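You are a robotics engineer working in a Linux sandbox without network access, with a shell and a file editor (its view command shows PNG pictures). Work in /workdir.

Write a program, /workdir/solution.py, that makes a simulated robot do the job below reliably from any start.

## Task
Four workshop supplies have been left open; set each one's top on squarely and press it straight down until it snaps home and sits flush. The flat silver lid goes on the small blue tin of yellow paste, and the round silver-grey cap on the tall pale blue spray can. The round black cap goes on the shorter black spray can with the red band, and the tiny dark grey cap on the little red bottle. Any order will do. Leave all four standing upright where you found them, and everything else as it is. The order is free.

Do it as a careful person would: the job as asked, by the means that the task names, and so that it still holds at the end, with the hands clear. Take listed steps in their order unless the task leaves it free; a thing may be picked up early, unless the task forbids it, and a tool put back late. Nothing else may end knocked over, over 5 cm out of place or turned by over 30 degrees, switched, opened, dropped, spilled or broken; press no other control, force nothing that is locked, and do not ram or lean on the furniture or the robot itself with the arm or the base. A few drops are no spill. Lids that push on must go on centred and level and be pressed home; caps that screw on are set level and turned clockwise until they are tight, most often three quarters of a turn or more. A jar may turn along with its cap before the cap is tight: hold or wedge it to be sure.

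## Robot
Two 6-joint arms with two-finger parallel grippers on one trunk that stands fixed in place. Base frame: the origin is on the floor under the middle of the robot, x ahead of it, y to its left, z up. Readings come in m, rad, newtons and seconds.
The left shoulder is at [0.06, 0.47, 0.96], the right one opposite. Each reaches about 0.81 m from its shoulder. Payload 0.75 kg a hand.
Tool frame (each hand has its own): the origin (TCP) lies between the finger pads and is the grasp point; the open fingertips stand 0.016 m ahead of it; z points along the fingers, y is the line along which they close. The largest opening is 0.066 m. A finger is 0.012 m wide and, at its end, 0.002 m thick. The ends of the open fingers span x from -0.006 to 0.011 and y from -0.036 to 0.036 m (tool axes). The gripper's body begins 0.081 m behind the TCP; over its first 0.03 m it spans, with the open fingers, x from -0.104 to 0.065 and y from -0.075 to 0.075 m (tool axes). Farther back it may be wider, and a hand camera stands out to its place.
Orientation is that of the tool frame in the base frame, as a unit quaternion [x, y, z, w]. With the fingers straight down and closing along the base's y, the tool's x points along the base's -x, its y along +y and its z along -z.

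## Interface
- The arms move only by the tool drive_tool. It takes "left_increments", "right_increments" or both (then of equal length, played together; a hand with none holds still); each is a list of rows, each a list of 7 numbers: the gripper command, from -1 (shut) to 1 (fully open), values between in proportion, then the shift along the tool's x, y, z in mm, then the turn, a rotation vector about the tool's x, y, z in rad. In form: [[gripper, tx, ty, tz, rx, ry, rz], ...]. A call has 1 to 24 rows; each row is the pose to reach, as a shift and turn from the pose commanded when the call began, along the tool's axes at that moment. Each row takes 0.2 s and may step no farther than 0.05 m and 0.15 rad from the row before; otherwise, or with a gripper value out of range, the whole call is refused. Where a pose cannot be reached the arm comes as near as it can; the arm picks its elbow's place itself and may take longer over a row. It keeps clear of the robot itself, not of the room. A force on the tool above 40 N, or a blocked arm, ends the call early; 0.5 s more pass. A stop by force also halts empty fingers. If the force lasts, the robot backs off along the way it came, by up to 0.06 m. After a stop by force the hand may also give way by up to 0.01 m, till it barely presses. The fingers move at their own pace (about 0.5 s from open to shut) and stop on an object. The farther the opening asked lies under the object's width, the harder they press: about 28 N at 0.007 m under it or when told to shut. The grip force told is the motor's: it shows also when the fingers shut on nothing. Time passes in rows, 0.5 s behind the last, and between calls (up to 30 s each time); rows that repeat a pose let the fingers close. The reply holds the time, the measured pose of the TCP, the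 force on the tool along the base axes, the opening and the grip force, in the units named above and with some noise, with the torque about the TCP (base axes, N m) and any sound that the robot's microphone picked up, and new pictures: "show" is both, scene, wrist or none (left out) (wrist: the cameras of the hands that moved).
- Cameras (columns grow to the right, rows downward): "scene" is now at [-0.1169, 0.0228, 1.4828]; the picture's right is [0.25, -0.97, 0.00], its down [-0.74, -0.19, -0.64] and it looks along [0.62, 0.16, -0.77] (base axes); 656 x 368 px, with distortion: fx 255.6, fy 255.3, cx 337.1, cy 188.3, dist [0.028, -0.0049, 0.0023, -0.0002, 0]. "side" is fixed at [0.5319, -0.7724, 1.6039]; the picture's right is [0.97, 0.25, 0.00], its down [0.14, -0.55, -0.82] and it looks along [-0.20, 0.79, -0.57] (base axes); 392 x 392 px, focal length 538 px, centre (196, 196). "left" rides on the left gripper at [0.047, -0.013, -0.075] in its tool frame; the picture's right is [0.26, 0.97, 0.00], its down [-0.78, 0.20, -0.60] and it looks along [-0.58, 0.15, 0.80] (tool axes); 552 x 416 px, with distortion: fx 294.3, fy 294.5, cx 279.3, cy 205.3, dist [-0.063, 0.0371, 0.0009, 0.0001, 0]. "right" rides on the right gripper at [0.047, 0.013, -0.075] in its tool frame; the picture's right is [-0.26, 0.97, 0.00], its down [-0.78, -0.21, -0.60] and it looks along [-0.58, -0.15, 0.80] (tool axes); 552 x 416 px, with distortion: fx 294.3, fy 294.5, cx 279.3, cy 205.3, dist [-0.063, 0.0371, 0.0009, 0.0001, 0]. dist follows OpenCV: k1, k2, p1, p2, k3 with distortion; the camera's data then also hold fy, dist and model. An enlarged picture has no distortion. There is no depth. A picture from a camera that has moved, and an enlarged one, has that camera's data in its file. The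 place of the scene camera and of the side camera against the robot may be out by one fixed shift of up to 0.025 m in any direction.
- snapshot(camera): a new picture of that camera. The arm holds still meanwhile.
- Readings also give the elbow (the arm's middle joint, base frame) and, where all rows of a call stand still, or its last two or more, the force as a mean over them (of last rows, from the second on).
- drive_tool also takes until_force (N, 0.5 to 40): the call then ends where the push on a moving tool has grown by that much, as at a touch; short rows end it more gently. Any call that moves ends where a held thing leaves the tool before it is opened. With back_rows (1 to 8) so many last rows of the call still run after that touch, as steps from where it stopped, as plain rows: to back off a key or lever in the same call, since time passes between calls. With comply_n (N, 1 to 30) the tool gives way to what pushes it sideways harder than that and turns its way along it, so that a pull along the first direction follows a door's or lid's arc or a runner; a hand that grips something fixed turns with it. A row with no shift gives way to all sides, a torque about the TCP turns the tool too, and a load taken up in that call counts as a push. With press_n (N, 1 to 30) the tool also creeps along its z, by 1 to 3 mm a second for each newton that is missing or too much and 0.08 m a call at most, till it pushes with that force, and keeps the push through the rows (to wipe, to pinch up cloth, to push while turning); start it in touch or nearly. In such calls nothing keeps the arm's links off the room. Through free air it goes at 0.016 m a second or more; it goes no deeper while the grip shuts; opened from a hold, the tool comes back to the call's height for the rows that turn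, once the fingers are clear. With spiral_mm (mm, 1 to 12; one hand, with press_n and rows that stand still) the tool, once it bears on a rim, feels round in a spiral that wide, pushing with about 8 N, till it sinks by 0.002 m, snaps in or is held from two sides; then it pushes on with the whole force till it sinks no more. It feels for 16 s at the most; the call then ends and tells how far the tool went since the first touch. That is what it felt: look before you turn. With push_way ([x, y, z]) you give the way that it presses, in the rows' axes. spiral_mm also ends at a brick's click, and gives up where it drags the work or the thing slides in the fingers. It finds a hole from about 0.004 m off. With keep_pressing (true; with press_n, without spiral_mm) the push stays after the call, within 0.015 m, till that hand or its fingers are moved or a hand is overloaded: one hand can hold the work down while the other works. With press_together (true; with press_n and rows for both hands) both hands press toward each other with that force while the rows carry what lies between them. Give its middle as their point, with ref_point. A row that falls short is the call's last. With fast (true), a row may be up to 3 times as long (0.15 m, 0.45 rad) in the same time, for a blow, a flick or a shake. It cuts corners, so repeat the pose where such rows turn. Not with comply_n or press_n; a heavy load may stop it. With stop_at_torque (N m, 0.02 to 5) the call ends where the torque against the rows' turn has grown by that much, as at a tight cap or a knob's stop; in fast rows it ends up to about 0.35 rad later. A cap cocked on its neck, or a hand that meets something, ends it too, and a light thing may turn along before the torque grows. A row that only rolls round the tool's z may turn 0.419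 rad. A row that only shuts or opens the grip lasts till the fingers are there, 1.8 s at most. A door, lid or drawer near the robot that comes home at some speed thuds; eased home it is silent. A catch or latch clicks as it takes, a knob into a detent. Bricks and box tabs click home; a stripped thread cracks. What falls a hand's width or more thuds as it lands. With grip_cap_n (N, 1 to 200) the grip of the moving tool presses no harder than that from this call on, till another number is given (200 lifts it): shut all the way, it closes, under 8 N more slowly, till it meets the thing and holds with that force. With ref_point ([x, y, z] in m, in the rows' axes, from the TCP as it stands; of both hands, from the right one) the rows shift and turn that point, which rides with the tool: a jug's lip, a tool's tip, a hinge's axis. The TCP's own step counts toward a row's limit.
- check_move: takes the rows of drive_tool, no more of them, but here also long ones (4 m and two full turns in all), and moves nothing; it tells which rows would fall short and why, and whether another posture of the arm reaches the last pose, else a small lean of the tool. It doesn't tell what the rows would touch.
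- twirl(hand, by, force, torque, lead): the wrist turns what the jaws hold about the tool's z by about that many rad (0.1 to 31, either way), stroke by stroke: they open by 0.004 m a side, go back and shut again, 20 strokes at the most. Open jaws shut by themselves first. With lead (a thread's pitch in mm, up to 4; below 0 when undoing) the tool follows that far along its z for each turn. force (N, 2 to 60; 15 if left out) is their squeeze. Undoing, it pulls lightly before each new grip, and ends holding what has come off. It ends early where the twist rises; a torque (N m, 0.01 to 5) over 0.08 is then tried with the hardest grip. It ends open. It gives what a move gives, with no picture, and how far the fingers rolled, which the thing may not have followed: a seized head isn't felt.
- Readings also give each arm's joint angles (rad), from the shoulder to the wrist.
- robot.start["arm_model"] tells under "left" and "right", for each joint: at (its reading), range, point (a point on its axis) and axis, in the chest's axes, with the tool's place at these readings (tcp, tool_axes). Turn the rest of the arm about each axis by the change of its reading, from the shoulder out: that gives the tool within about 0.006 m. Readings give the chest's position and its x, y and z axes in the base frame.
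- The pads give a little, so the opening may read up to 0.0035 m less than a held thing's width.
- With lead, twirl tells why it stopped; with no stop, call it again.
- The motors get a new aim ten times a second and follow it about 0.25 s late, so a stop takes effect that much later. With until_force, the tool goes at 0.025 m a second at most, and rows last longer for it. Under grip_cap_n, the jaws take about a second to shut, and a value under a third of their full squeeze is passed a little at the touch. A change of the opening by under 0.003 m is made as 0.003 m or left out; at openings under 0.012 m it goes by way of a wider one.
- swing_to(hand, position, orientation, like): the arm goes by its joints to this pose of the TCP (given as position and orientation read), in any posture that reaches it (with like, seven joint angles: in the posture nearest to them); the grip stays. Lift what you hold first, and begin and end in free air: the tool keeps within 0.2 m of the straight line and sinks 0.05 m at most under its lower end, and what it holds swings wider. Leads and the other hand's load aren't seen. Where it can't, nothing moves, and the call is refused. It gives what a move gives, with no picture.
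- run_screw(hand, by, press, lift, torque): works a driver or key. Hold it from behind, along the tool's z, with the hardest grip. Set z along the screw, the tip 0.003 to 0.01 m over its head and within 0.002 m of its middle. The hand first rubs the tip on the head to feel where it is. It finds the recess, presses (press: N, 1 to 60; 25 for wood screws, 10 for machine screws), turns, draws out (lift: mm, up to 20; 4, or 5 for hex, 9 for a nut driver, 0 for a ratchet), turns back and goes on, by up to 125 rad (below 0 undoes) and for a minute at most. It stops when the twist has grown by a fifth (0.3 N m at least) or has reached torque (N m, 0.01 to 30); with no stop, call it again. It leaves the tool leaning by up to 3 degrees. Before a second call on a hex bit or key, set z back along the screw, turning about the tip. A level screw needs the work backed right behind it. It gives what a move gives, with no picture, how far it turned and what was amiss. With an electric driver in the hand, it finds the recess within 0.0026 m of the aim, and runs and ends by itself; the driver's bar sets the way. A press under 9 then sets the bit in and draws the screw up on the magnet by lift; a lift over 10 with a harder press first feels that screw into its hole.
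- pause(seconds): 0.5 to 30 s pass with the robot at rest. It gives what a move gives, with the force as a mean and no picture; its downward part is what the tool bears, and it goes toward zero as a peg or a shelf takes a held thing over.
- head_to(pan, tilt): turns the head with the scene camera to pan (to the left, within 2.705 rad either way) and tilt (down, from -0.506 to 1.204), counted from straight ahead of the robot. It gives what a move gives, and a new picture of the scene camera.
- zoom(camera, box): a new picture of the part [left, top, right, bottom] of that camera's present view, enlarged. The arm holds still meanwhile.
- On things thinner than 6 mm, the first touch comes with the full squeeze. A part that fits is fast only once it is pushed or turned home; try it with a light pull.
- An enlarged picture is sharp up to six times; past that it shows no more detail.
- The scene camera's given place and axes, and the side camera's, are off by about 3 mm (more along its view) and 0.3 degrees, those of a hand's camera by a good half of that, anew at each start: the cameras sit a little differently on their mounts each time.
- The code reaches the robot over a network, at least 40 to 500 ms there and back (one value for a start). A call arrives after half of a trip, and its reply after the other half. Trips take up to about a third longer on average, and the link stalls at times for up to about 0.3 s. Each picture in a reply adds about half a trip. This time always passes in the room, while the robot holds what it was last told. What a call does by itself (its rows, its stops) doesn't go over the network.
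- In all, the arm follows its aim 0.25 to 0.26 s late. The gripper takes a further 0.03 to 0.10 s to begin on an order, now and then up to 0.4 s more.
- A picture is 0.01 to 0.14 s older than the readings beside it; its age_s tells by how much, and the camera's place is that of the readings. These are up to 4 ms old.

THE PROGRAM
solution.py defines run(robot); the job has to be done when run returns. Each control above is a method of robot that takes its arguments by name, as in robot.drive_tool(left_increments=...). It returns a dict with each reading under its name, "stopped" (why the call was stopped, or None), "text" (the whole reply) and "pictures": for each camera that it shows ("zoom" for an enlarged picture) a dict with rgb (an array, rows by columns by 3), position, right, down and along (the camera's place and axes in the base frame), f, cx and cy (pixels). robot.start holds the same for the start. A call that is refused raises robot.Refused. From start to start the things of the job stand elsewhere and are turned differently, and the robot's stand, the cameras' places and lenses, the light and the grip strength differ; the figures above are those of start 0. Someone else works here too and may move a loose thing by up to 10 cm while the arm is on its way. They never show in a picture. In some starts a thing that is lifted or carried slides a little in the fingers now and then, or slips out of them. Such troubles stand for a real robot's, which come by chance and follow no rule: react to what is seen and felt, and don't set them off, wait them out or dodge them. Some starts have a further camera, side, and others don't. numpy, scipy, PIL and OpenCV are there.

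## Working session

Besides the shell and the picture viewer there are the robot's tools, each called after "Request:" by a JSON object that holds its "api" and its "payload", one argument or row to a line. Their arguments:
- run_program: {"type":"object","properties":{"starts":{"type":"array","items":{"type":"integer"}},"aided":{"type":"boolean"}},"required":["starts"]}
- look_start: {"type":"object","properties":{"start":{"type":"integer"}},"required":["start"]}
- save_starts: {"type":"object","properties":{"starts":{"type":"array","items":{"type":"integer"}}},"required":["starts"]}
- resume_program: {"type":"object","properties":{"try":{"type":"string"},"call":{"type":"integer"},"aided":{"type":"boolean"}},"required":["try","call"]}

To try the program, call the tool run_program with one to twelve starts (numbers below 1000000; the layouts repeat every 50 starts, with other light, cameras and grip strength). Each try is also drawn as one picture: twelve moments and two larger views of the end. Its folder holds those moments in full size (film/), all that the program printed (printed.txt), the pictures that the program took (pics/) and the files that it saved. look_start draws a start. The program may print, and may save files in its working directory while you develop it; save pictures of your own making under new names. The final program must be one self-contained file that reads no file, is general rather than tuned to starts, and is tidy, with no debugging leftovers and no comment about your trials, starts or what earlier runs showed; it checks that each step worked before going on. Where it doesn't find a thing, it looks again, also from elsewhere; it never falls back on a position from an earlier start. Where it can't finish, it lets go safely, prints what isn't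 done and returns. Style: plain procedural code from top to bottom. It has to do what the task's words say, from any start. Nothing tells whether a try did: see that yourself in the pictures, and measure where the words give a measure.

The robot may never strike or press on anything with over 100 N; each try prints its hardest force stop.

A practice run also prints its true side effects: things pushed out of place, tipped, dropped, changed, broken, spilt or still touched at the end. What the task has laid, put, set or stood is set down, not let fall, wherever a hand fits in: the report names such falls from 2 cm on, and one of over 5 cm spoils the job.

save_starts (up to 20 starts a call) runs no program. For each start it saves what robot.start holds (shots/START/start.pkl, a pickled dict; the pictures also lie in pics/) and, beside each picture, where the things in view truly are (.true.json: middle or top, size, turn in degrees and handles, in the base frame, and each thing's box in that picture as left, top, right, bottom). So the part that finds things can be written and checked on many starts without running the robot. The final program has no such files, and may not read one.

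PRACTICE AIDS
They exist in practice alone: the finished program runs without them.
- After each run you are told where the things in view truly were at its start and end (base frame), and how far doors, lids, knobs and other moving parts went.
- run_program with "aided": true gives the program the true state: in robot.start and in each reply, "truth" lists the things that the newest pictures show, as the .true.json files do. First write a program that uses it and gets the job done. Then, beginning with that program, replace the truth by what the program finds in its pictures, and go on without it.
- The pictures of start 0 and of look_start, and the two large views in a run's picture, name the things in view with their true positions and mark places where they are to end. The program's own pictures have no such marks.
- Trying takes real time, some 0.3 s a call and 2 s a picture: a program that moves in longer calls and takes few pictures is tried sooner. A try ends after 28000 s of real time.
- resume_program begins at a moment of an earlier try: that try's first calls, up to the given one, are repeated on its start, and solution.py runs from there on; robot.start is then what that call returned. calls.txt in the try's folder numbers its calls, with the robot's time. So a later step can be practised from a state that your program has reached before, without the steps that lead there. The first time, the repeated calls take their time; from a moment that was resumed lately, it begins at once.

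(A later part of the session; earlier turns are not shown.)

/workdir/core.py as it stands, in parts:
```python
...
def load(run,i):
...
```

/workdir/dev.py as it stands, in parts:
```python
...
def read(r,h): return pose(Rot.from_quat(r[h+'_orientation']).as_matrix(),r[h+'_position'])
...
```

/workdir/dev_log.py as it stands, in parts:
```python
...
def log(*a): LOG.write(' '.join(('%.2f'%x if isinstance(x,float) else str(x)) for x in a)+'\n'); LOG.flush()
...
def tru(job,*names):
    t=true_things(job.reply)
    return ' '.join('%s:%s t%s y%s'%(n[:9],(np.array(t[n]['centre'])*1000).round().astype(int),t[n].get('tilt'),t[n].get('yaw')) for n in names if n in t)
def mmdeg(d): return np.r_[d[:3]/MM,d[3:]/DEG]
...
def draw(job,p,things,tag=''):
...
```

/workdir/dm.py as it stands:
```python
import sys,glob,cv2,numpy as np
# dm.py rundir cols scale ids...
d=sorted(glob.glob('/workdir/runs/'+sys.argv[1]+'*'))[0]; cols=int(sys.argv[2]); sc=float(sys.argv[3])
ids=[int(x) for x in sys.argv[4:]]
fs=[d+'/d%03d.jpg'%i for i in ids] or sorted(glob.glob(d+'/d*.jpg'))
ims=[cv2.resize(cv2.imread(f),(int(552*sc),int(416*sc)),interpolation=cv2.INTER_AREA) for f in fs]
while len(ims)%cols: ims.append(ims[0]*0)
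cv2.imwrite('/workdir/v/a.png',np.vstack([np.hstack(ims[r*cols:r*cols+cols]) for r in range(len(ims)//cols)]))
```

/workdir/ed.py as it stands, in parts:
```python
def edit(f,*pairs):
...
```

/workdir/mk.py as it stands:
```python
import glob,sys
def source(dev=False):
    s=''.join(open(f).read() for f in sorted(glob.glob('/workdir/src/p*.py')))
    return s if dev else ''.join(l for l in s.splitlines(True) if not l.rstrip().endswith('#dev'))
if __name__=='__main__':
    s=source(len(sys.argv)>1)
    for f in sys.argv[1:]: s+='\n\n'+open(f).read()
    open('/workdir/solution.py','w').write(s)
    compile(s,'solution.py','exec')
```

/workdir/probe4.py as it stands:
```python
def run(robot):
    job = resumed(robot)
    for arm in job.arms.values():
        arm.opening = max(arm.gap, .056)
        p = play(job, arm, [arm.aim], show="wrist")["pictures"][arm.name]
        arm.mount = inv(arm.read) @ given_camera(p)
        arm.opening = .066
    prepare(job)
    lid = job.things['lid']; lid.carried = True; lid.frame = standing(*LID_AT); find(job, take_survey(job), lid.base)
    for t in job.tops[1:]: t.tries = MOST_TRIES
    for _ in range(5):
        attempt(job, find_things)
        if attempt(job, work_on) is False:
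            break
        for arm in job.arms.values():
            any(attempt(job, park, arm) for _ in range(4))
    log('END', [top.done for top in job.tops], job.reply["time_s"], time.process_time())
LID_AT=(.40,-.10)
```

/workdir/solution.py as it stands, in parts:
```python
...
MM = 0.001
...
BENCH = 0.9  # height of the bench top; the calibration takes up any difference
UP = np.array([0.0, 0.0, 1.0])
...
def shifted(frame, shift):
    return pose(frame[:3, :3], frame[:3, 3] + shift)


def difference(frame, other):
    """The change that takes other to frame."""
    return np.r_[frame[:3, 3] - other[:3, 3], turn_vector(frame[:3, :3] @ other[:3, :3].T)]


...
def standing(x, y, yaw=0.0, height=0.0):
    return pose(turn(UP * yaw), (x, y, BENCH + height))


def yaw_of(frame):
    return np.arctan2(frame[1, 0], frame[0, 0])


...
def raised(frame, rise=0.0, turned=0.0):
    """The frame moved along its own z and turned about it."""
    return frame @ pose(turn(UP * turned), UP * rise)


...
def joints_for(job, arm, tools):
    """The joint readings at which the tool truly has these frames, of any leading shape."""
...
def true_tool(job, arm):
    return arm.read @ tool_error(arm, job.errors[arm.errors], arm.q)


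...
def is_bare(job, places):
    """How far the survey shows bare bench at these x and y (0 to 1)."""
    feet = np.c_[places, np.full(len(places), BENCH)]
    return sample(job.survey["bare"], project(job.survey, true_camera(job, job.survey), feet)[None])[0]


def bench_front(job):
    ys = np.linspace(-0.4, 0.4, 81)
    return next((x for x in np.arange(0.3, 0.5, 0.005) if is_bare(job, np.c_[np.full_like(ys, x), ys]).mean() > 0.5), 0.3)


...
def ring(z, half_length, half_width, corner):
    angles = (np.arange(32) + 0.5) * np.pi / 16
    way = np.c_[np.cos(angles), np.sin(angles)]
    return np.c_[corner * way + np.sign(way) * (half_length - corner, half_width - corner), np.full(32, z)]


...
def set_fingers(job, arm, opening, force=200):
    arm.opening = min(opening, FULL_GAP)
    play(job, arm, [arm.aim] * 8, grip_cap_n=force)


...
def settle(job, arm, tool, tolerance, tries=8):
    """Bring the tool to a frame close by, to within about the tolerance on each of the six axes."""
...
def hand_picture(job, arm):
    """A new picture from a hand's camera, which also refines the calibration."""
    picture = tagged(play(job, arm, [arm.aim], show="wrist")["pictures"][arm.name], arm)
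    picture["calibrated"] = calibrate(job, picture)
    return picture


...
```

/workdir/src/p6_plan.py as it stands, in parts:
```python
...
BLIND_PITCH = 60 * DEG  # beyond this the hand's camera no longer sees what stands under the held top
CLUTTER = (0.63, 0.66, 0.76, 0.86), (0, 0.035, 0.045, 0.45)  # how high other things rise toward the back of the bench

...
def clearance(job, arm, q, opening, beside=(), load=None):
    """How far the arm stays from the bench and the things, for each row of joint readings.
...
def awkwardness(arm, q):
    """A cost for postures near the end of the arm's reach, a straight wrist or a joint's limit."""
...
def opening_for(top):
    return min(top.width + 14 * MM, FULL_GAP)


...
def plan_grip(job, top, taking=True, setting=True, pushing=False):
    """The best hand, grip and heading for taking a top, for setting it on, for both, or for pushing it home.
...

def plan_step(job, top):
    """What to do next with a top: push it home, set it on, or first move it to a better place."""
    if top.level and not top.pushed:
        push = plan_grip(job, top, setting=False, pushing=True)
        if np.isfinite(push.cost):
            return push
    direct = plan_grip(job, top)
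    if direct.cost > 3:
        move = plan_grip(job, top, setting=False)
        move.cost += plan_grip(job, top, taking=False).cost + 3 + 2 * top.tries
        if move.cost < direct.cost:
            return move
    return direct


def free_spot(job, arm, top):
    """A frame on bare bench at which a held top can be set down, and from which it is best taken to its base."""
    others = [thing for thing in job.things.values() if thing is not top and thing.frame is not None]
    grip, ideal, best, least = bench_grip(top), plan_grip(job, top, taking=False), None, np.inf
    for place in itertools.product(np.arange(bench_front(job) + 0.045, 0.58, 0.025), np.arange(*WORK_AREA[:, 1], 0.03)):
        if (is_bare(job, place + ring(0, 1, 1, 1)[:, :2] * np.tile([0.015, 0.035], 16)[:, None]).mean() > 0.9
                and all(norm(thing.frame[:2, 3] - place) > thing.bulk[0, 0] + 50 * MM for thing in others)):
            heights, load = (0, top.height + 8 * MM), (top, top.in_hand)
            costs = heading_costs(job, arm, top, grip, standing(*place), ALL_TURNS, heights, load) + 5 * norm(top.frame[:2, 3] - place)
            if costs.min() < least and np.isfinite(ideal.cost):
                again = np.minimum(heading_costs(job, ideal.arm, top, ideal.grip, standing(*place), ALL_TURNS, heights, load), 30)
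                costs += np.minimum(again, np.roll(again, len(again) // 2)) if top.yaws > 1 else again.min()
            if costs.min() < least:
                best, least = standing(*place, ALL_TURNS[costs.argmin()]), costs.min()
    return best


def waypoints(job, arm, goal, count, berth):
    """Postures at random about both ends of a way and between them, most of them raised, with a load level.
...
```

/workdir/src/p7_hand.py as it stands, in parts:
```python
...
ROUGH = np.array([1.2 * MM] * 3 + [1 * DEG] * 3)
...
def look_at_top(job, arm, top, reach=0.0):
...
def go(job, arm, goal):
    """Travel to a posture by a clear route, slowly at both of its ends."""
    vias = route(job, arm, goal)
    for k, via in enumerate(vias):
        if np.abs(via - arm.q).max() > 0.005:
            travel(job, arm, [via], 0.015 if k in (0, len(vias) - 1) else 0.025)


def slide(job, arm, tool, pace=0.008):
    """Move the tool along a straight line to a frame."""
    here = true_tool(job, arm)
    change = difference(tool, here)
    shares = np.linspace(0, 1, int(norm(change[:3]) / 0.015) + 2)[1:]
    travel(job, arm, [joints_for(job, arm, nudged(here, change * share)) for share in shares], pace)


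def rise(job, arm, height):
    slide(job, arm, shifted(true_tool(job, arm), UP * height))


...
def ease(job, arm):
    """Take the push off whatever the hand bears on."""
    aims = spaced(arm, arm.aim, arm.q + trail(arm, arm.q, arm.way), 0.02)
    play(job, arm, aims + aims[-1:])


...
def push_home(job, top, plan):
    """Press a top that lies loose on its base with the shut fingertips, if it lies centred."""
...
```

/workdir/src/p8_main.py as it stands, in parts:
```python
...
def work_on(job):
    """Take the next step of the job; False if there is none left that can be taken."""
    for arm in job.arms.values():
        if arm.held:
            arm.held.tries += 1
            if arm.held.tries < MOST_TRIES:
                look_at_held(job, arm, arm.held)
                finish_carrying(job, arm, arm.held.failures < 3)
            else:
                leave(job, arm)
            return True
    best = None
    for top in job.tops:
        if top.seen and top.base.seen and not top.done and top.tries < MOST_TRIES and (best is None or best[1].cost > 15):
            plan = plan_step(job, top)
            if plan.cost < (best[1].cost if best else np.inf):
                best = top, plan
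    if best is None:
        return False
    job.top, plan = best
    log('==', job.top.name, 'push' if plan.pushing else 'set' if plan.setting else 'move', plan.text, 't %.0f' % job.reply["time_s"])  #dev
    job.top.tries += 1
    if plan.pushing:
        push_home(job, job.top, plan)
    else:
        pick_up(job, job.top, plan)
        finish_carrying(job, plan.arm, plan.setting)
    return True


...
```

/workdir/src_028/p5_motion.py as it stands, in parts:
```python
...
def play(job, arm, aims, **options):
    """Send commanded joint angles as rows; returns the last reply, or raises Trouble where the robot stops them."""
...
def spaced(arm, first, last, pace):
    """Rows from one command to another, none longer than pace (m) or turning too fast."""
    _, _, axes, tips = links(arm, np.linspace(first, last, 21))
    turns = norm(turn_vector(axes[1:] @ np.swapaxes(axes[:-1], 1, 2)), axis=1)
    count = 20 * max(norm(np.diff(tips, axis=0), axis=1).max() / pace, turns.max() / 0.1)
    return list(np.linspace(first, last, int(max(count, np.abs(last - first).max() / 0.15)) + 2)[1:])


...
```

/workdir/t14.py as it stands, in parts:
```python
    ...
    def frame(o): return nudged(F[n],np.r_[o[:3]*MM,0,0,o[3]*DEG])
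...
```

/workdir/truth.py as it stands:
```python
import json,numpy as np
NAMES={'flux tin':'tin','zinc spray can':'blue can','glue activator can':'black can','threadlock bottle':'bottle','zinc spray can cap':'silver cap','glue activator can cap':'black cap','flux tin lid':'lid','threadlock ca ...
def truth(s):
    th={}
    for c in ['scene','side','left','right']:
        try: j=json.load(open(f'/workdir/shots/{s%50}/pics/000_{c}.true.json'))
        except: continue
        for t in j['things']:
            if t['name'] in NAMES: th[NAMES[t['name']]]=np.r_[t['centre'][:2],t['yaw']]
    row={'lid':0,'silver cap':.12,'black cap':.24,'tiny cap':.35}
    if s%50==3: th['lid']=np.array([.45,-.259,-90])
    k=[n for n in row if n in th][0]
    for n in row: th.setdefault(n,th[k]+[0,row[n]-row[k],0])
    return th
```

```bash
cd /workdir && cp -r src src_030 && cat ed.py && cat > e50.py <<'EOF'
from ed import edit
edit('src/p6_plan.py',
(('def plan_step(job, top):','def free_spot('),'''def plan_step(job, top):
    """What to do next with a top: push it home, set it on, or first carry or drag it to a better place."""
    if top.level and not top.pushed:
        push = plan_grip(job, top, setting=False, pushing=True)
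        if np.isfinite(push.cost):
            return push
    best = plan_grip(job, top)
    for dragging, detour in ((False, 3), (True, 25)):
        if best.cost > detour and not (dragging and (top.level or top.yaws == 1)):
            move = plan_grip(job, top, setting=False, pushing=dragging)
            move.cost += plan_grip(job, top, taking=False).cost + detour + 2 * top.tries
            best = min(best, move, key=lambda plan: plan.cost)
    return best


def neighbours(job, top):
    return [thing for thing in job.things.values() if thing is not top and thing.frame is not None]


def way_out(job, arm, top, tool):
    """The shift by which the tool best drags a top away from its neighbours, over bare bench and within easy reach."""
    shifts = DRAG * ring(0, 1, 1, 1)
    places = (top.frame[:3, 3] + shifts)[:, :2]
    q = joints_for(job, arm, [shifted(tool, shift) for shift in shifts])
    costs = awkwardness(arm, q) + 100 * (places[:, 0] < bench_front(job) + 40 * MM) + 100 * (clearance(job, arm, q, 0.0, (top,)) < 3 * MM)
    costs += [5 * (1 - is_bare(job, place + 0.7 * shifts[:, :2]).mean()) for place in places]
    for thing, back in itertools.product(neighbours(job, top), (0, 0.5)):
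        room = norm(places - back * shifts[:, :2] - thing.frame[:2, 3], axis=1) - thing.bulk[0, 0]
        costs += (np.maximum(60 * MM - room, 0) / (10 * MM)) ** 2
    return shifts[costs.argmin()]


'''),
('''    others = [thing for thing in job.things.values() if thing is not top and thing.frame is not None]
    grip, ideal''','''    grip, ideal'''),
('for thing in others)):','for thing in neighbours(job, top))):'),
('''CLUTTER = ''','''DRAG = 45 * MM  # how far a lid that cannot be gripped where it lies is dragged
CLUTTER = '''))
s=open('src/p7_hand.py').read()
s+='''

def drag_clear(job, top, plan):
    """Draw a lid that the fingers cannot get round into the open, with the shut fingertips on it."""
    arm = plan.arm

    def over(height):
        return shifted(raised(top.frame, 0, plan.turned) @ plan.grip, UP * height)

    arm.opening = opening_for(top)
    go(job, arm, joints_for(job, arm, over(30 * MM)))
    look_at_top(job, arm, top, 12 * MM)
    set_fingers(job, arm, 0)
    slide(job, arm, over(5 * MM), 0.005)
    settle(job, arm, over(2 * MM), ROUGH, 3)
    shift = way_out(job, arm, top, over(0)) + UP * (BENCH - top.frame[2, 3])
    log(' drag', shift / MM, 'F', arm.force, mmdeg(difference(true_tool(job, arm), over(0))))  #dev
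    slide(job, arm, over(-3 * MM), 0.003)
    log(' down', 'F', arm.force, mmdeg(difference(true_tool(job, arm), over(0))))  #dev
    slide(job, arm, shifted(true_tool(job, arm), shift), 0.004)
    log(' there', 'F', arm.force, mmdeg(difference(true_tool(job, arm), over(0))))  #dev
    top.frame = standing(*(top.frame[:3, 3] + shift)[:2], yaw_of(top.frame))
    ease(job, arm)
    rise(job, arm, 25 * MM)
    log(' dragged', draw(job, hand_picture(job, arm), [top, top.base]), tru(job, top.name, top.base.name))  #dev
'''
open('src/p7_hand.py','w').write(s)
edit('src/p8_main.py',
('''    if plan.pushing:
        push_home(job, job.top, plan)
''','''    if plan.pushing and job.top.level:
        push_home(job, job.top, plan)
    elif plan.pushing:
        drag_clear(job, job.top, plan)
'''))
EOF
python e50.py && sed -i 's/^LID_AT=.*/LID_AT=(.49,-.175)/' probe4.py && python mk.py dev_log.py resume_stub.py probe4.py && python -c "import ast;ast.parse(open('solution.py').read())"
```

```text
def edit(f,*pairs):
    f='/workdir/src/'+f if '/' not in f and f[0]=='p' and f[1].isdigit() else f
    s=open(f).read()
    for a,b in pairs:
        if isinstance(a,tuple):
            i=s.index(a[0]); j=s.index(a[1],i) if a[1] else len(s); s=s[:i]+b+s[j:]
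        else:
            assert a in s,(f,a); s=s.replace(a,b)
    open(f,'w').write(s)
```

Request:
{"api": "resume_program", "payload": {
  "try": "030_start174",
  "call": 116,
  "aided": true
}}

```text
start 174: the program ran to its end; ended at 534 s after 176 calls; force stops 0; side effects: none; picture: runs/031_start174/film.png
truly, at the start (base frame, m): flux tin middle [0.511, -0.221, 0.908], turned 15.0 degrees; zinc spray can middle [0.607, -0.004, 0.988], turned -88.0 degrees; glue activator can middle [0.587, 0.088, 0.972], turned -14.0 degrees; threadlock bottle middle [0.71, 0.318, 0.925], turned -68.0 degrees; glue activator can button middle [0.587, 0.088, 1.053], slid to -0.0 (shut 0.0, open 0.003); glue activator can cap middle [0.509, 0.13, 0.919], turned -90.0 degrees; zinc spray can cap middle [0.509, 0.01, 0.919], turned -90.0 degrees; zinc spray can button middle [0.607, -0.004, 1.086], slid to -0.0 (shut 0.0, open 0.003); threadlock cap middle [0.509, 0.24, 0.907], turned -90.0 degrees; flux tin lid middle [0.509, -0.11, 0.902], turned -90.0 degrees
truly, at the end (base frame, m): flux tin middle [0.511, -0.221, 0.908], turned 15.0 degrees; zinc spray can middle [0.607, -0.004, 0.988], turned -88.0 degrees; glue activator can middle [0.587, 0.088, 0.972], turned -14.0 degrees; threadlock bottle middle [0.71, 0.318, 0.925], turned -68.0 degrees; threadlock cap middle [0.509, 0.24, 0.907], turned -90.0 degrees
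truly, parts that move: glue activator can button slides from 0 (shut) to 3 (open) mm: -0 at the start, -0 to -0 on the way, -0 at the end; zinc spray can button slides from 0 (shut) to 3 (open) mm: -0 at the start, -0 to -0 on the way, -0 at the end; kitchen scale tare button slides from 0 (shut) to 2 (open) mm: -0 at the start, -0 to -0 on the way, -0 at the end
```

```bash
cd /workdir && cut -c1-220 runs/031_start174/log.txt; cat runs/031_start174/printed.txt; python dm.py 031_start174 3 0.9
```

```text
  calibrated 5
  calibrated 5
FOUND 1 lidid:0.95 :0.95 ^:0.05 | bluan:0.63 | blaan:0.61 | tinin:0.98 :0.98 | botle:0.82 | silap:0.80 | blaap:0.86 | tinap:0.84 |
== lid push r  0 p 12 r  0 h 106 c 0.9 t 273
 look 2 1 0.93 [ 0.2 -1.4  1.   0.  -0.   0. ] [ 493.2 -179.   900.3] lid:[ 498 -178  902] t0 y-158.0
 drag [-13.1  43.1  -0.3] F [-15.5  -9.3  -0.9] [ 1.5  0.8  1.2  0.7  0.3 -0. ]
 down F [22.5 12.3 -1.2] [ 0.9 -0.1 -0.4  0.2 -0.4 -0.2]
 there F [-17.7 -13.   -3.8] [-12.1  43.4  -2.8  -0.5  -0.4  -0.2]
 dragged 3 lid:[ 497 -173  902] t0 y-159.0 tin:[ 511 -221  908] t0 y15.0
FOUND 4 lidid:0.93 :0.00 ^:0.07 | bluan:0.65 :0.65 | blaan:0.61 :0.61 | tinin:0.98 :0.98 | botle:0.83 :0.83 | silap:0.80 :0.80 | blaap:0.86 :0.86 | tinap:0.85 :0.85 |
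== lid push r  0 p 12 r  0 h 106 c 0.3 t 325
 look 5 1 0.95 [ 0.1 -1.2  1.   0.   0.  -1.1] [ 492.6 -174.1  900.2] lid:[ 497 -173  902] t0 y-159.0
 drag [-13.1  43.1  -0.2] F [-7.  -3.4  1.6] [ 0.1 -0.8  2.   0.1 -0.1 -0.2]
 down F [3.3 1.4 6. ] [ 1.5 -0.2  0.3  0.4 -0.7 -0.3]
 there F [-17.2 -13.9  -3.9] [-11.4  43.2  -1.5   0.1  -0.9  -0.2]
 dragged 6 lid:[ 497 -172  902] t0 y-159.0 tin:[ 511 -221  908] t0 y15.0
FOUND 7 lidid:0.93 :0.00 ^:0.07 | bluan:0.65 :0.65 | blaan:0.61 :0.61 | tinin:0.98 :0.98 | botle:0.83 :0.83 | silap:0.81 :0.81 | blaap:0.86 :0.86 | tinap:0.84 :0.84 |
== lid push r  0 p 12 r  0 h 106 c 0.3 t 376
 look 8 1 0.94 [ 0.1 -1.4  1.   0.   0.  -0.3] [ 492.7 -173.9  900.3] lid:[ 497 -172  902] t0 y-159.0
 drag [-13.1  43.1  -0.3] F [-1.3 -0.3  3.9] [ 0.   0.1  2.2  0.3 -0.4 -0.2]
 down F [-13.1  -8.4   1.4] [ 1.1 -0.4 -0.9 -0.1 -0.2 -0.2]
 there F [-14.3 -10.7  -0.8] [-11.6  40.3  -5.5  -0.7  -0.2  -0.2]
 dragged 9 lid:[ 496 -167  902] t0 y-159.0 tin:[ 511 -221  908] t0 y15.0
FOUND 10 lidid:0.94 :0.00 ^:0.02 | bluan:0.65 :0.65 | blaan:0.61 :0.61 | tinin:0.98 :0.98 | botle:0.83 :0.83 | silap:0.81 :0.81 | blaap:0.86 :0.86 | tinap:0.84 :0.84 |
== lid push r  0 p  9 r  0 h 106 c 0.1 t 428
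 look 11 1 0.95 [-0.3 -0.5  0.9  0.   0.   0.1] [ 492.  -169.   900.2] lid:[ 496 -167  902] t0 y-159.0
 drag [-13.1  43.1  -0.2] F [-19.1 -11.5  -2.9] [0.4 1.5 4.2 0.1 0.2 0.2]
 down F [16.5 10.8  0. ] [ 0.5 -1.4 -0.8  0.1 -0.3 -0.1]
 there F [-18.1 -13.9  -3.8] [-12.1  41.2  -3.9  -0.3  -0.3  -0.1]
 dragged 12 lid:[ 495 -160  902] t0 y-159.0 tin:[ 511 -221  908] t0 y15.0
FOUND 13 lidid:0.94 :0.00 ^:0.00 | bluan:0.64 :0.64 | blaan:0.61 :0.61 | tinin:0.98 :0.98 | botle:0.83 :0.83 | silap:0.81 :0.81 | blaap:0.85 :0.85 | tinap:0.85 :0.85 |
== lid push r  0 p 15 r  0 h 106 c 0.0 t 482
 look 14 1 0.94 [-0.3 -0.4  0.8  0.  -0.   0.1] [ 491.  -162.   900.3] lid:[ 495 -160  902] t0 y-159.0
 drag [-13.1  43.1  -0.3] F [-8.6 -5.9  2.2] [-0.  -0.   0.4 -0.1 -0.   0.1]
 down F [-4.2 -1.2  4.6] [ 1.8 -0.7 -0.1  0.  -0.2 -0.2]
 there F [-18.5 -13.1  -3.3] [-10.7  42.4  -0.6  -0.2  -0.7  -0.3]
 dragged 15 lid:[ 495 -160  902] t0 y-159.0 tin:[ 511 -221  908] t0 y15.0
END [False, False, False, False] 534.20 81.76
```

View /workdir/v/a.png

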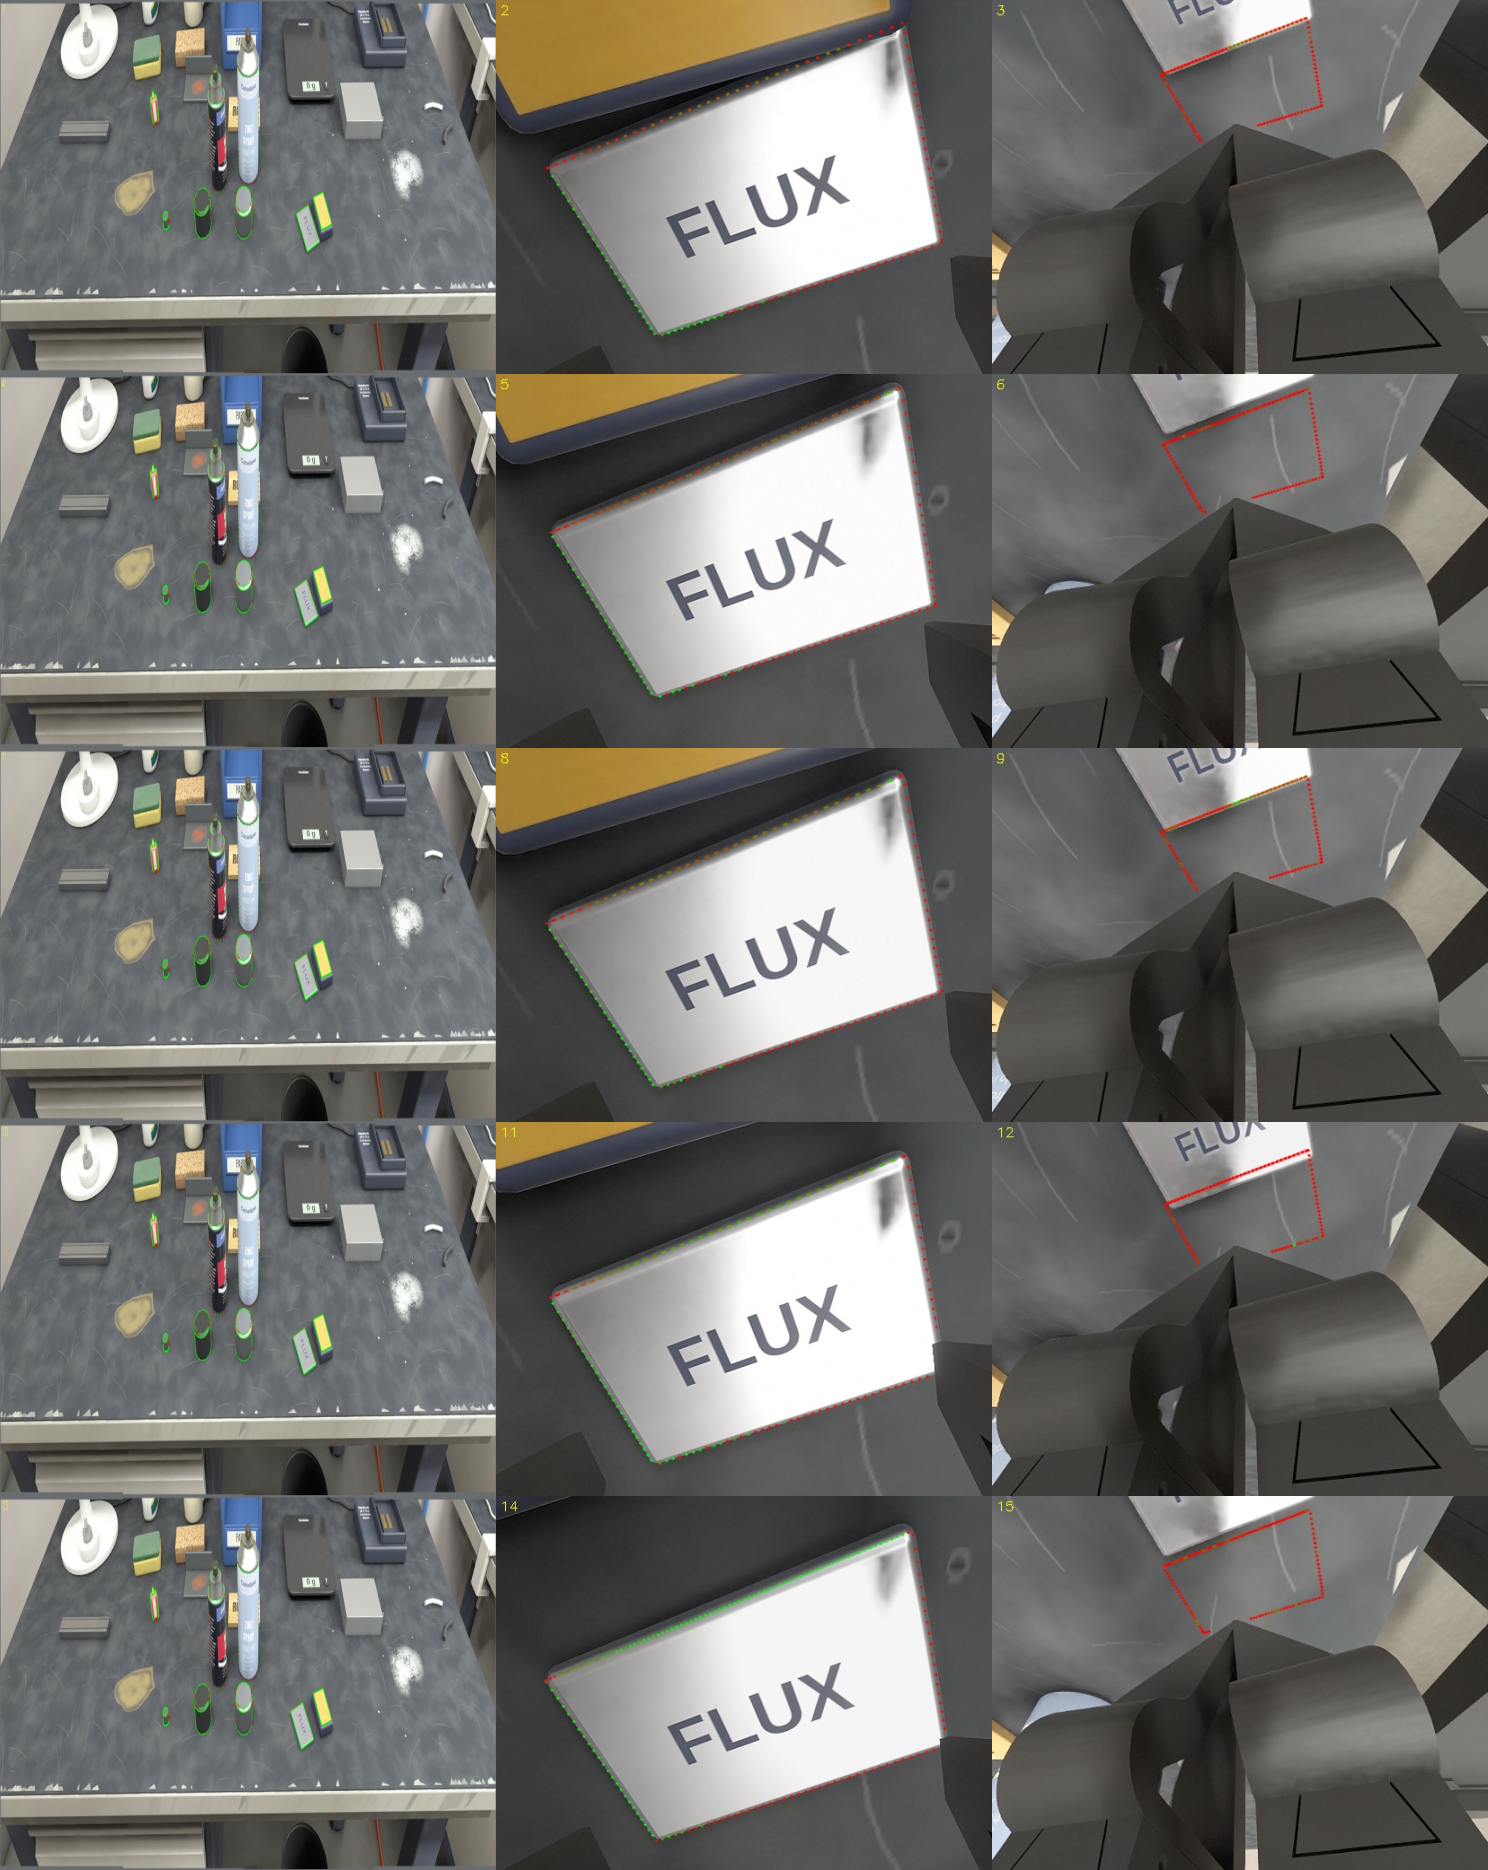

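```bash
cd /workdir && cat > probe5.py <<'EOF'
def drag_clear(job, top, plan):
    arm = plan.arm
    def over(height):
        return shifted(raised(top.frame, 0, plan.turned) @ plan.grip, UP * height)
    arm.opening = opening_for(top)
    go(job, arm, joints_for(job, arm, over(30 * MM)))
    look_at_top(job, arm, top, 12 * MM)
    set_fingers(job, arm, 0)
    slide(job, arm, over(5 * MM), 0.005)
    settle(job, arm, over(1 * MM), ROUGH, 3)
    shift = way_out(job, arm, top, over(0)) + UP * (BENCH - top.frame[2, 3])
    log(' drag', shift / MM, 'F', arm.force, mmdeg(difference(true_tool(job, arm), over(0))))  #dev
    goal = joints_for(job, arm, shifted(true_tool(job, arm), shift))
    r = play(job, arm, [arm.aim] * 8 + spaced(arm, arm.aim, arm.aim + goal - arm.q, 0.004), press_n=6, push_way=(-arm.read[2, :3]).tolist())
    log(r['text'])
    log(' there', 'F', arm.force, mmdeg(difference(true_tool(job, arm), over(0))))  #dev
    top.frame = standing(*(top.frame[:3, 3] + shift)[:2], yaw_of(top.frame))
    rise(job, arm, 25 * MM)
    log(' risen', 'F', arm.force, (arm.aim-arm.q)/MM, mmdeg(difference(true_tool(job, arm), over(0))))  #dev
    log(' dragged', draw(job, hand_picture(job, arm), [top, top.base]), tru(job, top.name, top.base.name))  #dev
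EOF
sed -i 's/range(5)/range(3)/' probe4.py; python mk.py dev_log.py resume_stub.py probe4.py probe5.py
```

```text
(no output)
```

Request:
{"api": "resume_program", "payload": {
  "try": "030_start174",
  "call": 116,
  "aided": true
}}

```text
start 174: the program ran to its end; ended at 430 s after 117 calls; force stops 0; side effects: none; picture: runs/032_start174/film.png
truly, at the start (base frame, m): flux tin middle [0.511, -0.221, 0.908], turned 15.0 degrees; zinc spray can middle [0.607, -0.004, 0.988], turned -88.0 degrees; glue activator can middle [0.587, 0.088, 0.972], turned -14.0 degrees; threadlock bottle middle [0.71, 0.318, 0.925], turned -68.0 degrees; glue activator can button middle [0.587, 0.088, 1.053], slid to -0.0 (shut 0.0, open 0.003); glue activator can cap middle [0.509, 0.13, 0.919], turned -90.0 degrees; zinc spray can cap middle [0.509, 0.01, 0.919], turned -90.0 degrees; zinc spray can button middle [0.607, -0.004, 1.086], slid to -0.0 (shut 0.0, open 0.003); threadlock cap middle [0.509, 0.24, 0.907], turned -90.0 degrees; flux tin lid middle [0.509, -0.11, 0.902], turned -90.0 degrees
truly, at the end (base frame, m): flux tin middle [0.511, -0.221, 0.908], turned 15.0 degrees; zinc spray can middle [0.607, -0.004, 0.988], turned -88.0 degrees; glue activator can middle [0.587, 0.088, 0.972], turned -14.0 degrees; threadlock bottle middle [0.71, 0.318, 0.925], turned -68.0 degrees; threadlock cap middle [0.509, 0.24, 0.907], turned -90.0 degrees
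truly, parts that move: glue activator can button slides from 0 (shut) to 3 (open) mm: -0 at the start, -0 to -0 on the way, -0 at the end; zinc spray can button slides from 0 (shut) to 3 (open) mm: -0 at the start, -0 to -0 on the way, -0 at the end; kitchen scale tare button slides from 0 (shut) to 2 (open) mm: -0 at the start, -0 to -0 on the way, -0 at the end
```

```bash
cd /workdir && cut -c1-260 runs/032_start174/log.txt | grep -v '^left\|^right\|^chest\|^head'; cat runs/032_start174/printed.txt
```

```text
  calibrated 5
  calibrated 5
FOUND 1 lidid:0.95 :0.95 ^:0.05 | bluan:0.64 | blaan:0.60 | tinin:0.98 :0.98 | botle:0.83 | silap:0.81 | blaap:0.86 | tinap:0.84 |
== lid push r  0 p 12 r  0 h 106 c 0.9 t 274
 look 2 1 0.93 [ 0.2 -1.3  1.   0.  -0.  -0.2] [ 493.4 -179.3  900.4] lid:[ 498 -178  902] t0 y-158.0
 drag [-13.1  43.1  -0.4] F [-17.5  -8.7  -2.3] [-0.  -0.7  0.2  0.3  0.1 -0.3]
time_s: 315.4
 there F [-15.3 -17.2   7.7] [-4.4 33.1 -5.9  0.4 -1.3 -1.1]
 risen F [ 2.7  0.3 -8.6] [  3.7 -38.5 -38.5  19.8  42.4   8.6] [ 0.3 -3.5  7.8 -0.1  0.1 -0.1]
 dragged 3 lid:[ 498 -176  902] t0 y-160.0 tin:[ 511 -221  908] t0 y15.0
FOUND 4 lidid:0.95 :0.00 ^:0.11 | bluan:0.62 :0.62 | blaan:0.60 :0.60 | tinin:0.98 :0.98 | botle:0.82 :0.82 | silap:0.81 :0.81 | blaap:0.86 :0.86 | tinap:0.84 :0.84 |
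== lid push r  0 p 12 r  0 h 109 c 0.7 t 328
 look 5 1 0.93 [-0.1 -0.6  0.9  0.1  0.  -0. ] [ 493.1 -177.1  900.2] lid:[ 498 -176  902] t0 y-160.0
 drag [-13.1  43.1  -0.2] F [0.7 0.6 2.7] [ 1.1  0.7  2.3  0.6 -0.  -0.6]
time_s: 369.9
 there F [-15.2 -17.1   6.1] [-5.6 32.4 -5.7  0.4 -0.7 -1.3]
 risen F [ 1.7  0.7 -8.3] [  1.3 -41.4 -86.5  18.9  90.8  15.6] [-3.  -3.7  7.8 -0.1  0.5 -0.3]
 dragged 6 lid:[ 498 -174  902] t0 y-160.0 tin:[ 511 -221  908] t0 y15.0
FOUND 7 lidid:0.95 :0.00 ^:0.07 | bluan:0.62 :0.62 | blaan:0.60 :0.60 | tinin:0.98 :0.98 | botle:0.82 :0.82 | silap:0.81 :0.81 | blaap:0.87 :0.87 | tinap:0.84 :0.84 |
== lid push r  0 p 12 r  0 h 104 c 0.5 t 382
 look 8 1 0.94 [ 0.1 -0.9  1.1  0.   0.  -1. ] [ 493.9 -175.2  900.3] lid:[ 498 -174  902] t0 y-160.0
 drag [-13.1  43.1  -0.3] F [2.  1.1 5.1] [ 1.2  0.   0.6 -0.   0.7  0.1]
time_s: 418.8
 there F [-12.9 -15.4   7.2] [-5.8 32.7 -6.4 -0.2 -0.3 -0.6]
 risen F [ 2.2  0.7 -9.3] [  -0.6  -38.4 -136.    20.7  137.2   23.6] [-2.2 -5.2 11.4 -0.8  0.6  0.2]
 dragged 9 lid:[ 499 -173  902] t0 y-160.0 tin:[ 511 -221  908] t0 y15.0
END [False, False, False, False] 430.30 59.66
```

```bash
cd /workdir && cp src_030/*.py src/ && cat t18.py; grep -n "bulk" src/*.py | cut -c1-170
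```

```text
import mk
from core import *
exec(compile(mk.source(True),'core_src','exec'))
from truth import truth
import multiprocessing as mp
cv2.setNumThreads(1)
def scene(s):
    job=offline(s); job.things=describe_things(); tr=truth(s); job.random=np.random.default_rng(0)
    j5,job.survey,_=load('017_start4',1); job.errors[:6]=j5.errors[:6]; job.survey['covered']=np.ones(job.survey['rgb'].shape[:2],bool); mark_bare_bench(job,job.survey)
    b=job.survey['bare']; job.survey['bare']=cv2.morphologyEx(b,cv2.MORPH_CLOSE,np.ones((1,151)))
    shift=tr['lid'][0]-.45; job.errors[0]+=shift
    for n,th in job.things.items(): th.frame=standing(*tr[n][:2],tr[n][2]*DEG)
    for a in job.arms.values(): a.ready=True; a.q=parked(a); a.gap=.066
    return job
def one(s):
    job=scene(s); o='%2d'%s; t=time.time()
    for n in ('lid','tiny cap','black cap','silver cap'):
        top=job.things[n]; p=plan_step(job,top)
        if not np.isfinite(p.cost): o+=' | NONE'; continue
        o+=' |'+p.text
        if not p.setting:
            top.in_hand=inv(p.grip); top.frame=free_spot(job,p.arm,top); top.tries=1; p=plan_step(job,top); o+=' M(%3.0f %3.0f %3.0f)'%(*top.frame[:2,3]/MM,yaw_of(top.frame)/DEG)+p.text
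        r=plan_setting(job,p.arm,top,p.grip)[2]
        if r: o+=' ROLL%.0f'%(r/DEG)
        top.frame=shifted(top.base.frame,UP*top.seat); top.level=top.seat
        p=plan_step(job,top); o+=' %3.1f'%(p.cost) if p.pushing else ' NONE'
    return o+' %.1f'%(time.time()-t)
if __name__=='__main__':
    for o in mp.Pool(2).map(one,[int(a) for a in sys.argv[1:]] or range(30)): print(o)
src/p4_find.py:147:    def thing(name, parts, bulk, yaws, least_score, swatch_height, tint, lifted=None, cover=None, prints=()):
src/p4_find.py:153:            bulk=np.array(bulk) * MM, height=bulk[-1][1] * MM, yaws=yaws, least_score=least_score, swatch=swatch, tint=tint,
src/p6_plan.py:48:            for radius, height in thing.bulk.tolist() if away.min() < 0.12 else ():
src/p6_plan.py:173:                and all(norm(thing.frame[:2, 3] - place) > thing.bulk[0, 0] + 50 * MM for thing in others)):
src/p8_main.py:31:            try_out(*around(prop.frame, prop.bulk[0, 0] + 30 * MM), 0.0, -0.03, LEANINGS)
src/p8_main.py:132:        over_base = norm(frame[:2, 3] - top.base.frame[:2, 3]) < top.base.bulk[0, 0] + top.bulk[0, 0]
```

```bash
cd /workdir && python - <<'EOF'
import json,glob
f=sorted(glob.glob('shots/0/**/*.true.json',recursive=True))[0]
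d=json.load(open(f))
t=d if isinstance(d,list) else d.get('things',d)
for x in t:
    if 'flux' in x['name']: print(x)
EOF
sed -n 140,181p src/p4_find.py
```

```text
{'name': 'flux tin', 'centre': [0.57, -0.15, 0.908], 'size': [0.064, 0.04, 0.017], 'yaw': -27.0, 'tilt': 0, 'foot_top_z': [0.9, 0.917]}


def describe_things():
    """The four supplies and their tops, large ones first; lengths in mm.

    A tint lists what is positive where a picture has the thing's colour, from the logarithms
    of red, green and blue against the bench's."""
    def thing(name, parts, bulk, yaws, least_score, swatch_height, tint, lifted=None, cover=None, prints=()):
        size = np.vstack([part.points for part in parts]).max(0)
        swatch = np.vstack([ring(swatch_height * MM, 1, 1, 1)[::2] * (*share * size[:2], 1) for share in (0.8, 0.5)])
        skin = np.linspace(*(cover or lifted or parts)[0].edges.transpose(1, 0, 2), 5).reshape(-1, 3)
        return name, SimpleNamespace(
            name=name, parts=parts, lifted=lifted or parts, cover=cover, prints=prints, skin=skin[::len(skin) // 60 | 1],
            bulk=np.array(bulk) * MM, height=bulk[-1][1] * MM, yaws=yaws, least_score=least_score, swatch=swatch, tint=tint,
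            frame=None, level=0.0, swell=np.zeros(2), seen=False, searches=0, doubted=None, disproved=[], carried=False)

    def button(top):
        return lathe((7.3, top - 11.3), (7.3, top - 1), (6.3, top))

    things = dict([
        thing("blue can", [lathe((32, 0), (32, 153.4)), lathe((32, 153.4), (32, 156), (25.6, 166), (16.2, 174)),
                           lathe((16.2, 174), (16.2, 177)), button(192)], [(32, 163), (20, 177), (8, 192)],
              1, 0.47, 120, lambda r, g, b: (g - 0.35, b - r + 0.25)),
        thing("black can", [lathe((24.8, 0), (24.8, 123.8), (20.9, 125.9)), lathe((20.9, 125.9), (15.9, 144)), button(159)],
              [(25, 126), (19, 144), (8, 159)], 1, 0.46, 90, lambda r, g, b: (0.45 - np.minimum(r, g),)),
        thing("tin", [plate(56, 32, 16.85, 16.9)], [(35, 17)], 30, 0.8, 17, lambda r, g, b: (g - 0.4, g - b - 0.25)),
        thing("bottle", [rounded_box(22, 16, 0, 40.2, 5), lathe((3.55, 40.2), (1.3, 50))], [(12, 40), (4, 50)],
              10, 0.57, 36, lambda r, g, b: (r - 0.3, r - g - 0.1)),
        thing("silver cap", [lathe((25, 0), (25, 35), (22, 38))], [(25, 38)], 1, 0.52, 38, lambda r, g, b: (g - 0.2,),
              [lathe((25, -5.25), (25, 35), (22, 38))]),
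        thing("black cap", [lathe((23, 0), (23, 35), (20.1, 38))], [(23, 38)], 1, 0.52, 38, lambda r, g, b: (0.25 - g,),
              [lathe((23, -4.55), (23, 35), (20.1, 38))]),
        thing("lid", [plate(64.8, 40.8, 4.3, 4.35)], [(37, 5)], 30, 0.78, 5, lambda r, g, b: (g - 0.35, 0.4 - np.abs(r - b)),
              cover=[plate(67, 43, -0.5, 5)], prints=[lettering(way, 5) for way in (1, -1)]),
        thing("tiny cap", [lathe((8, 0), (7, 14))], [(8, 14)],
              1, 0.6, 14, lambda r, g, b: (0.75 - g, g + 0.15, 0.4 - np.abs(r - b)))])
    for name, base, seat, shoulder, width, hover, tip_height, pitch, soft in (
            ("lid", "tin", 17.5, 0, 42, 16, 1.1, 15, False), ("tiny cap", "bottle", 40, 40.2, 15.6, 15, 5.5, 15, False),
            ("black cap", "black can", 139, 125, 46, 10, 18, 30, True), ("silver cap", "blue can", 172, 167, 50, 10, 18, 30, True)):
        vars(things[name]).update(base=things[base], seat=seat * MM, shoulder=shoulder * MM, width=width * MM, hover=hover * MM,
                                  tip_height=tip_height * MM, pitch=pitch * DEG, soft=soft, done=False, pushed=False, tries=0, failures=0)
    return things
```

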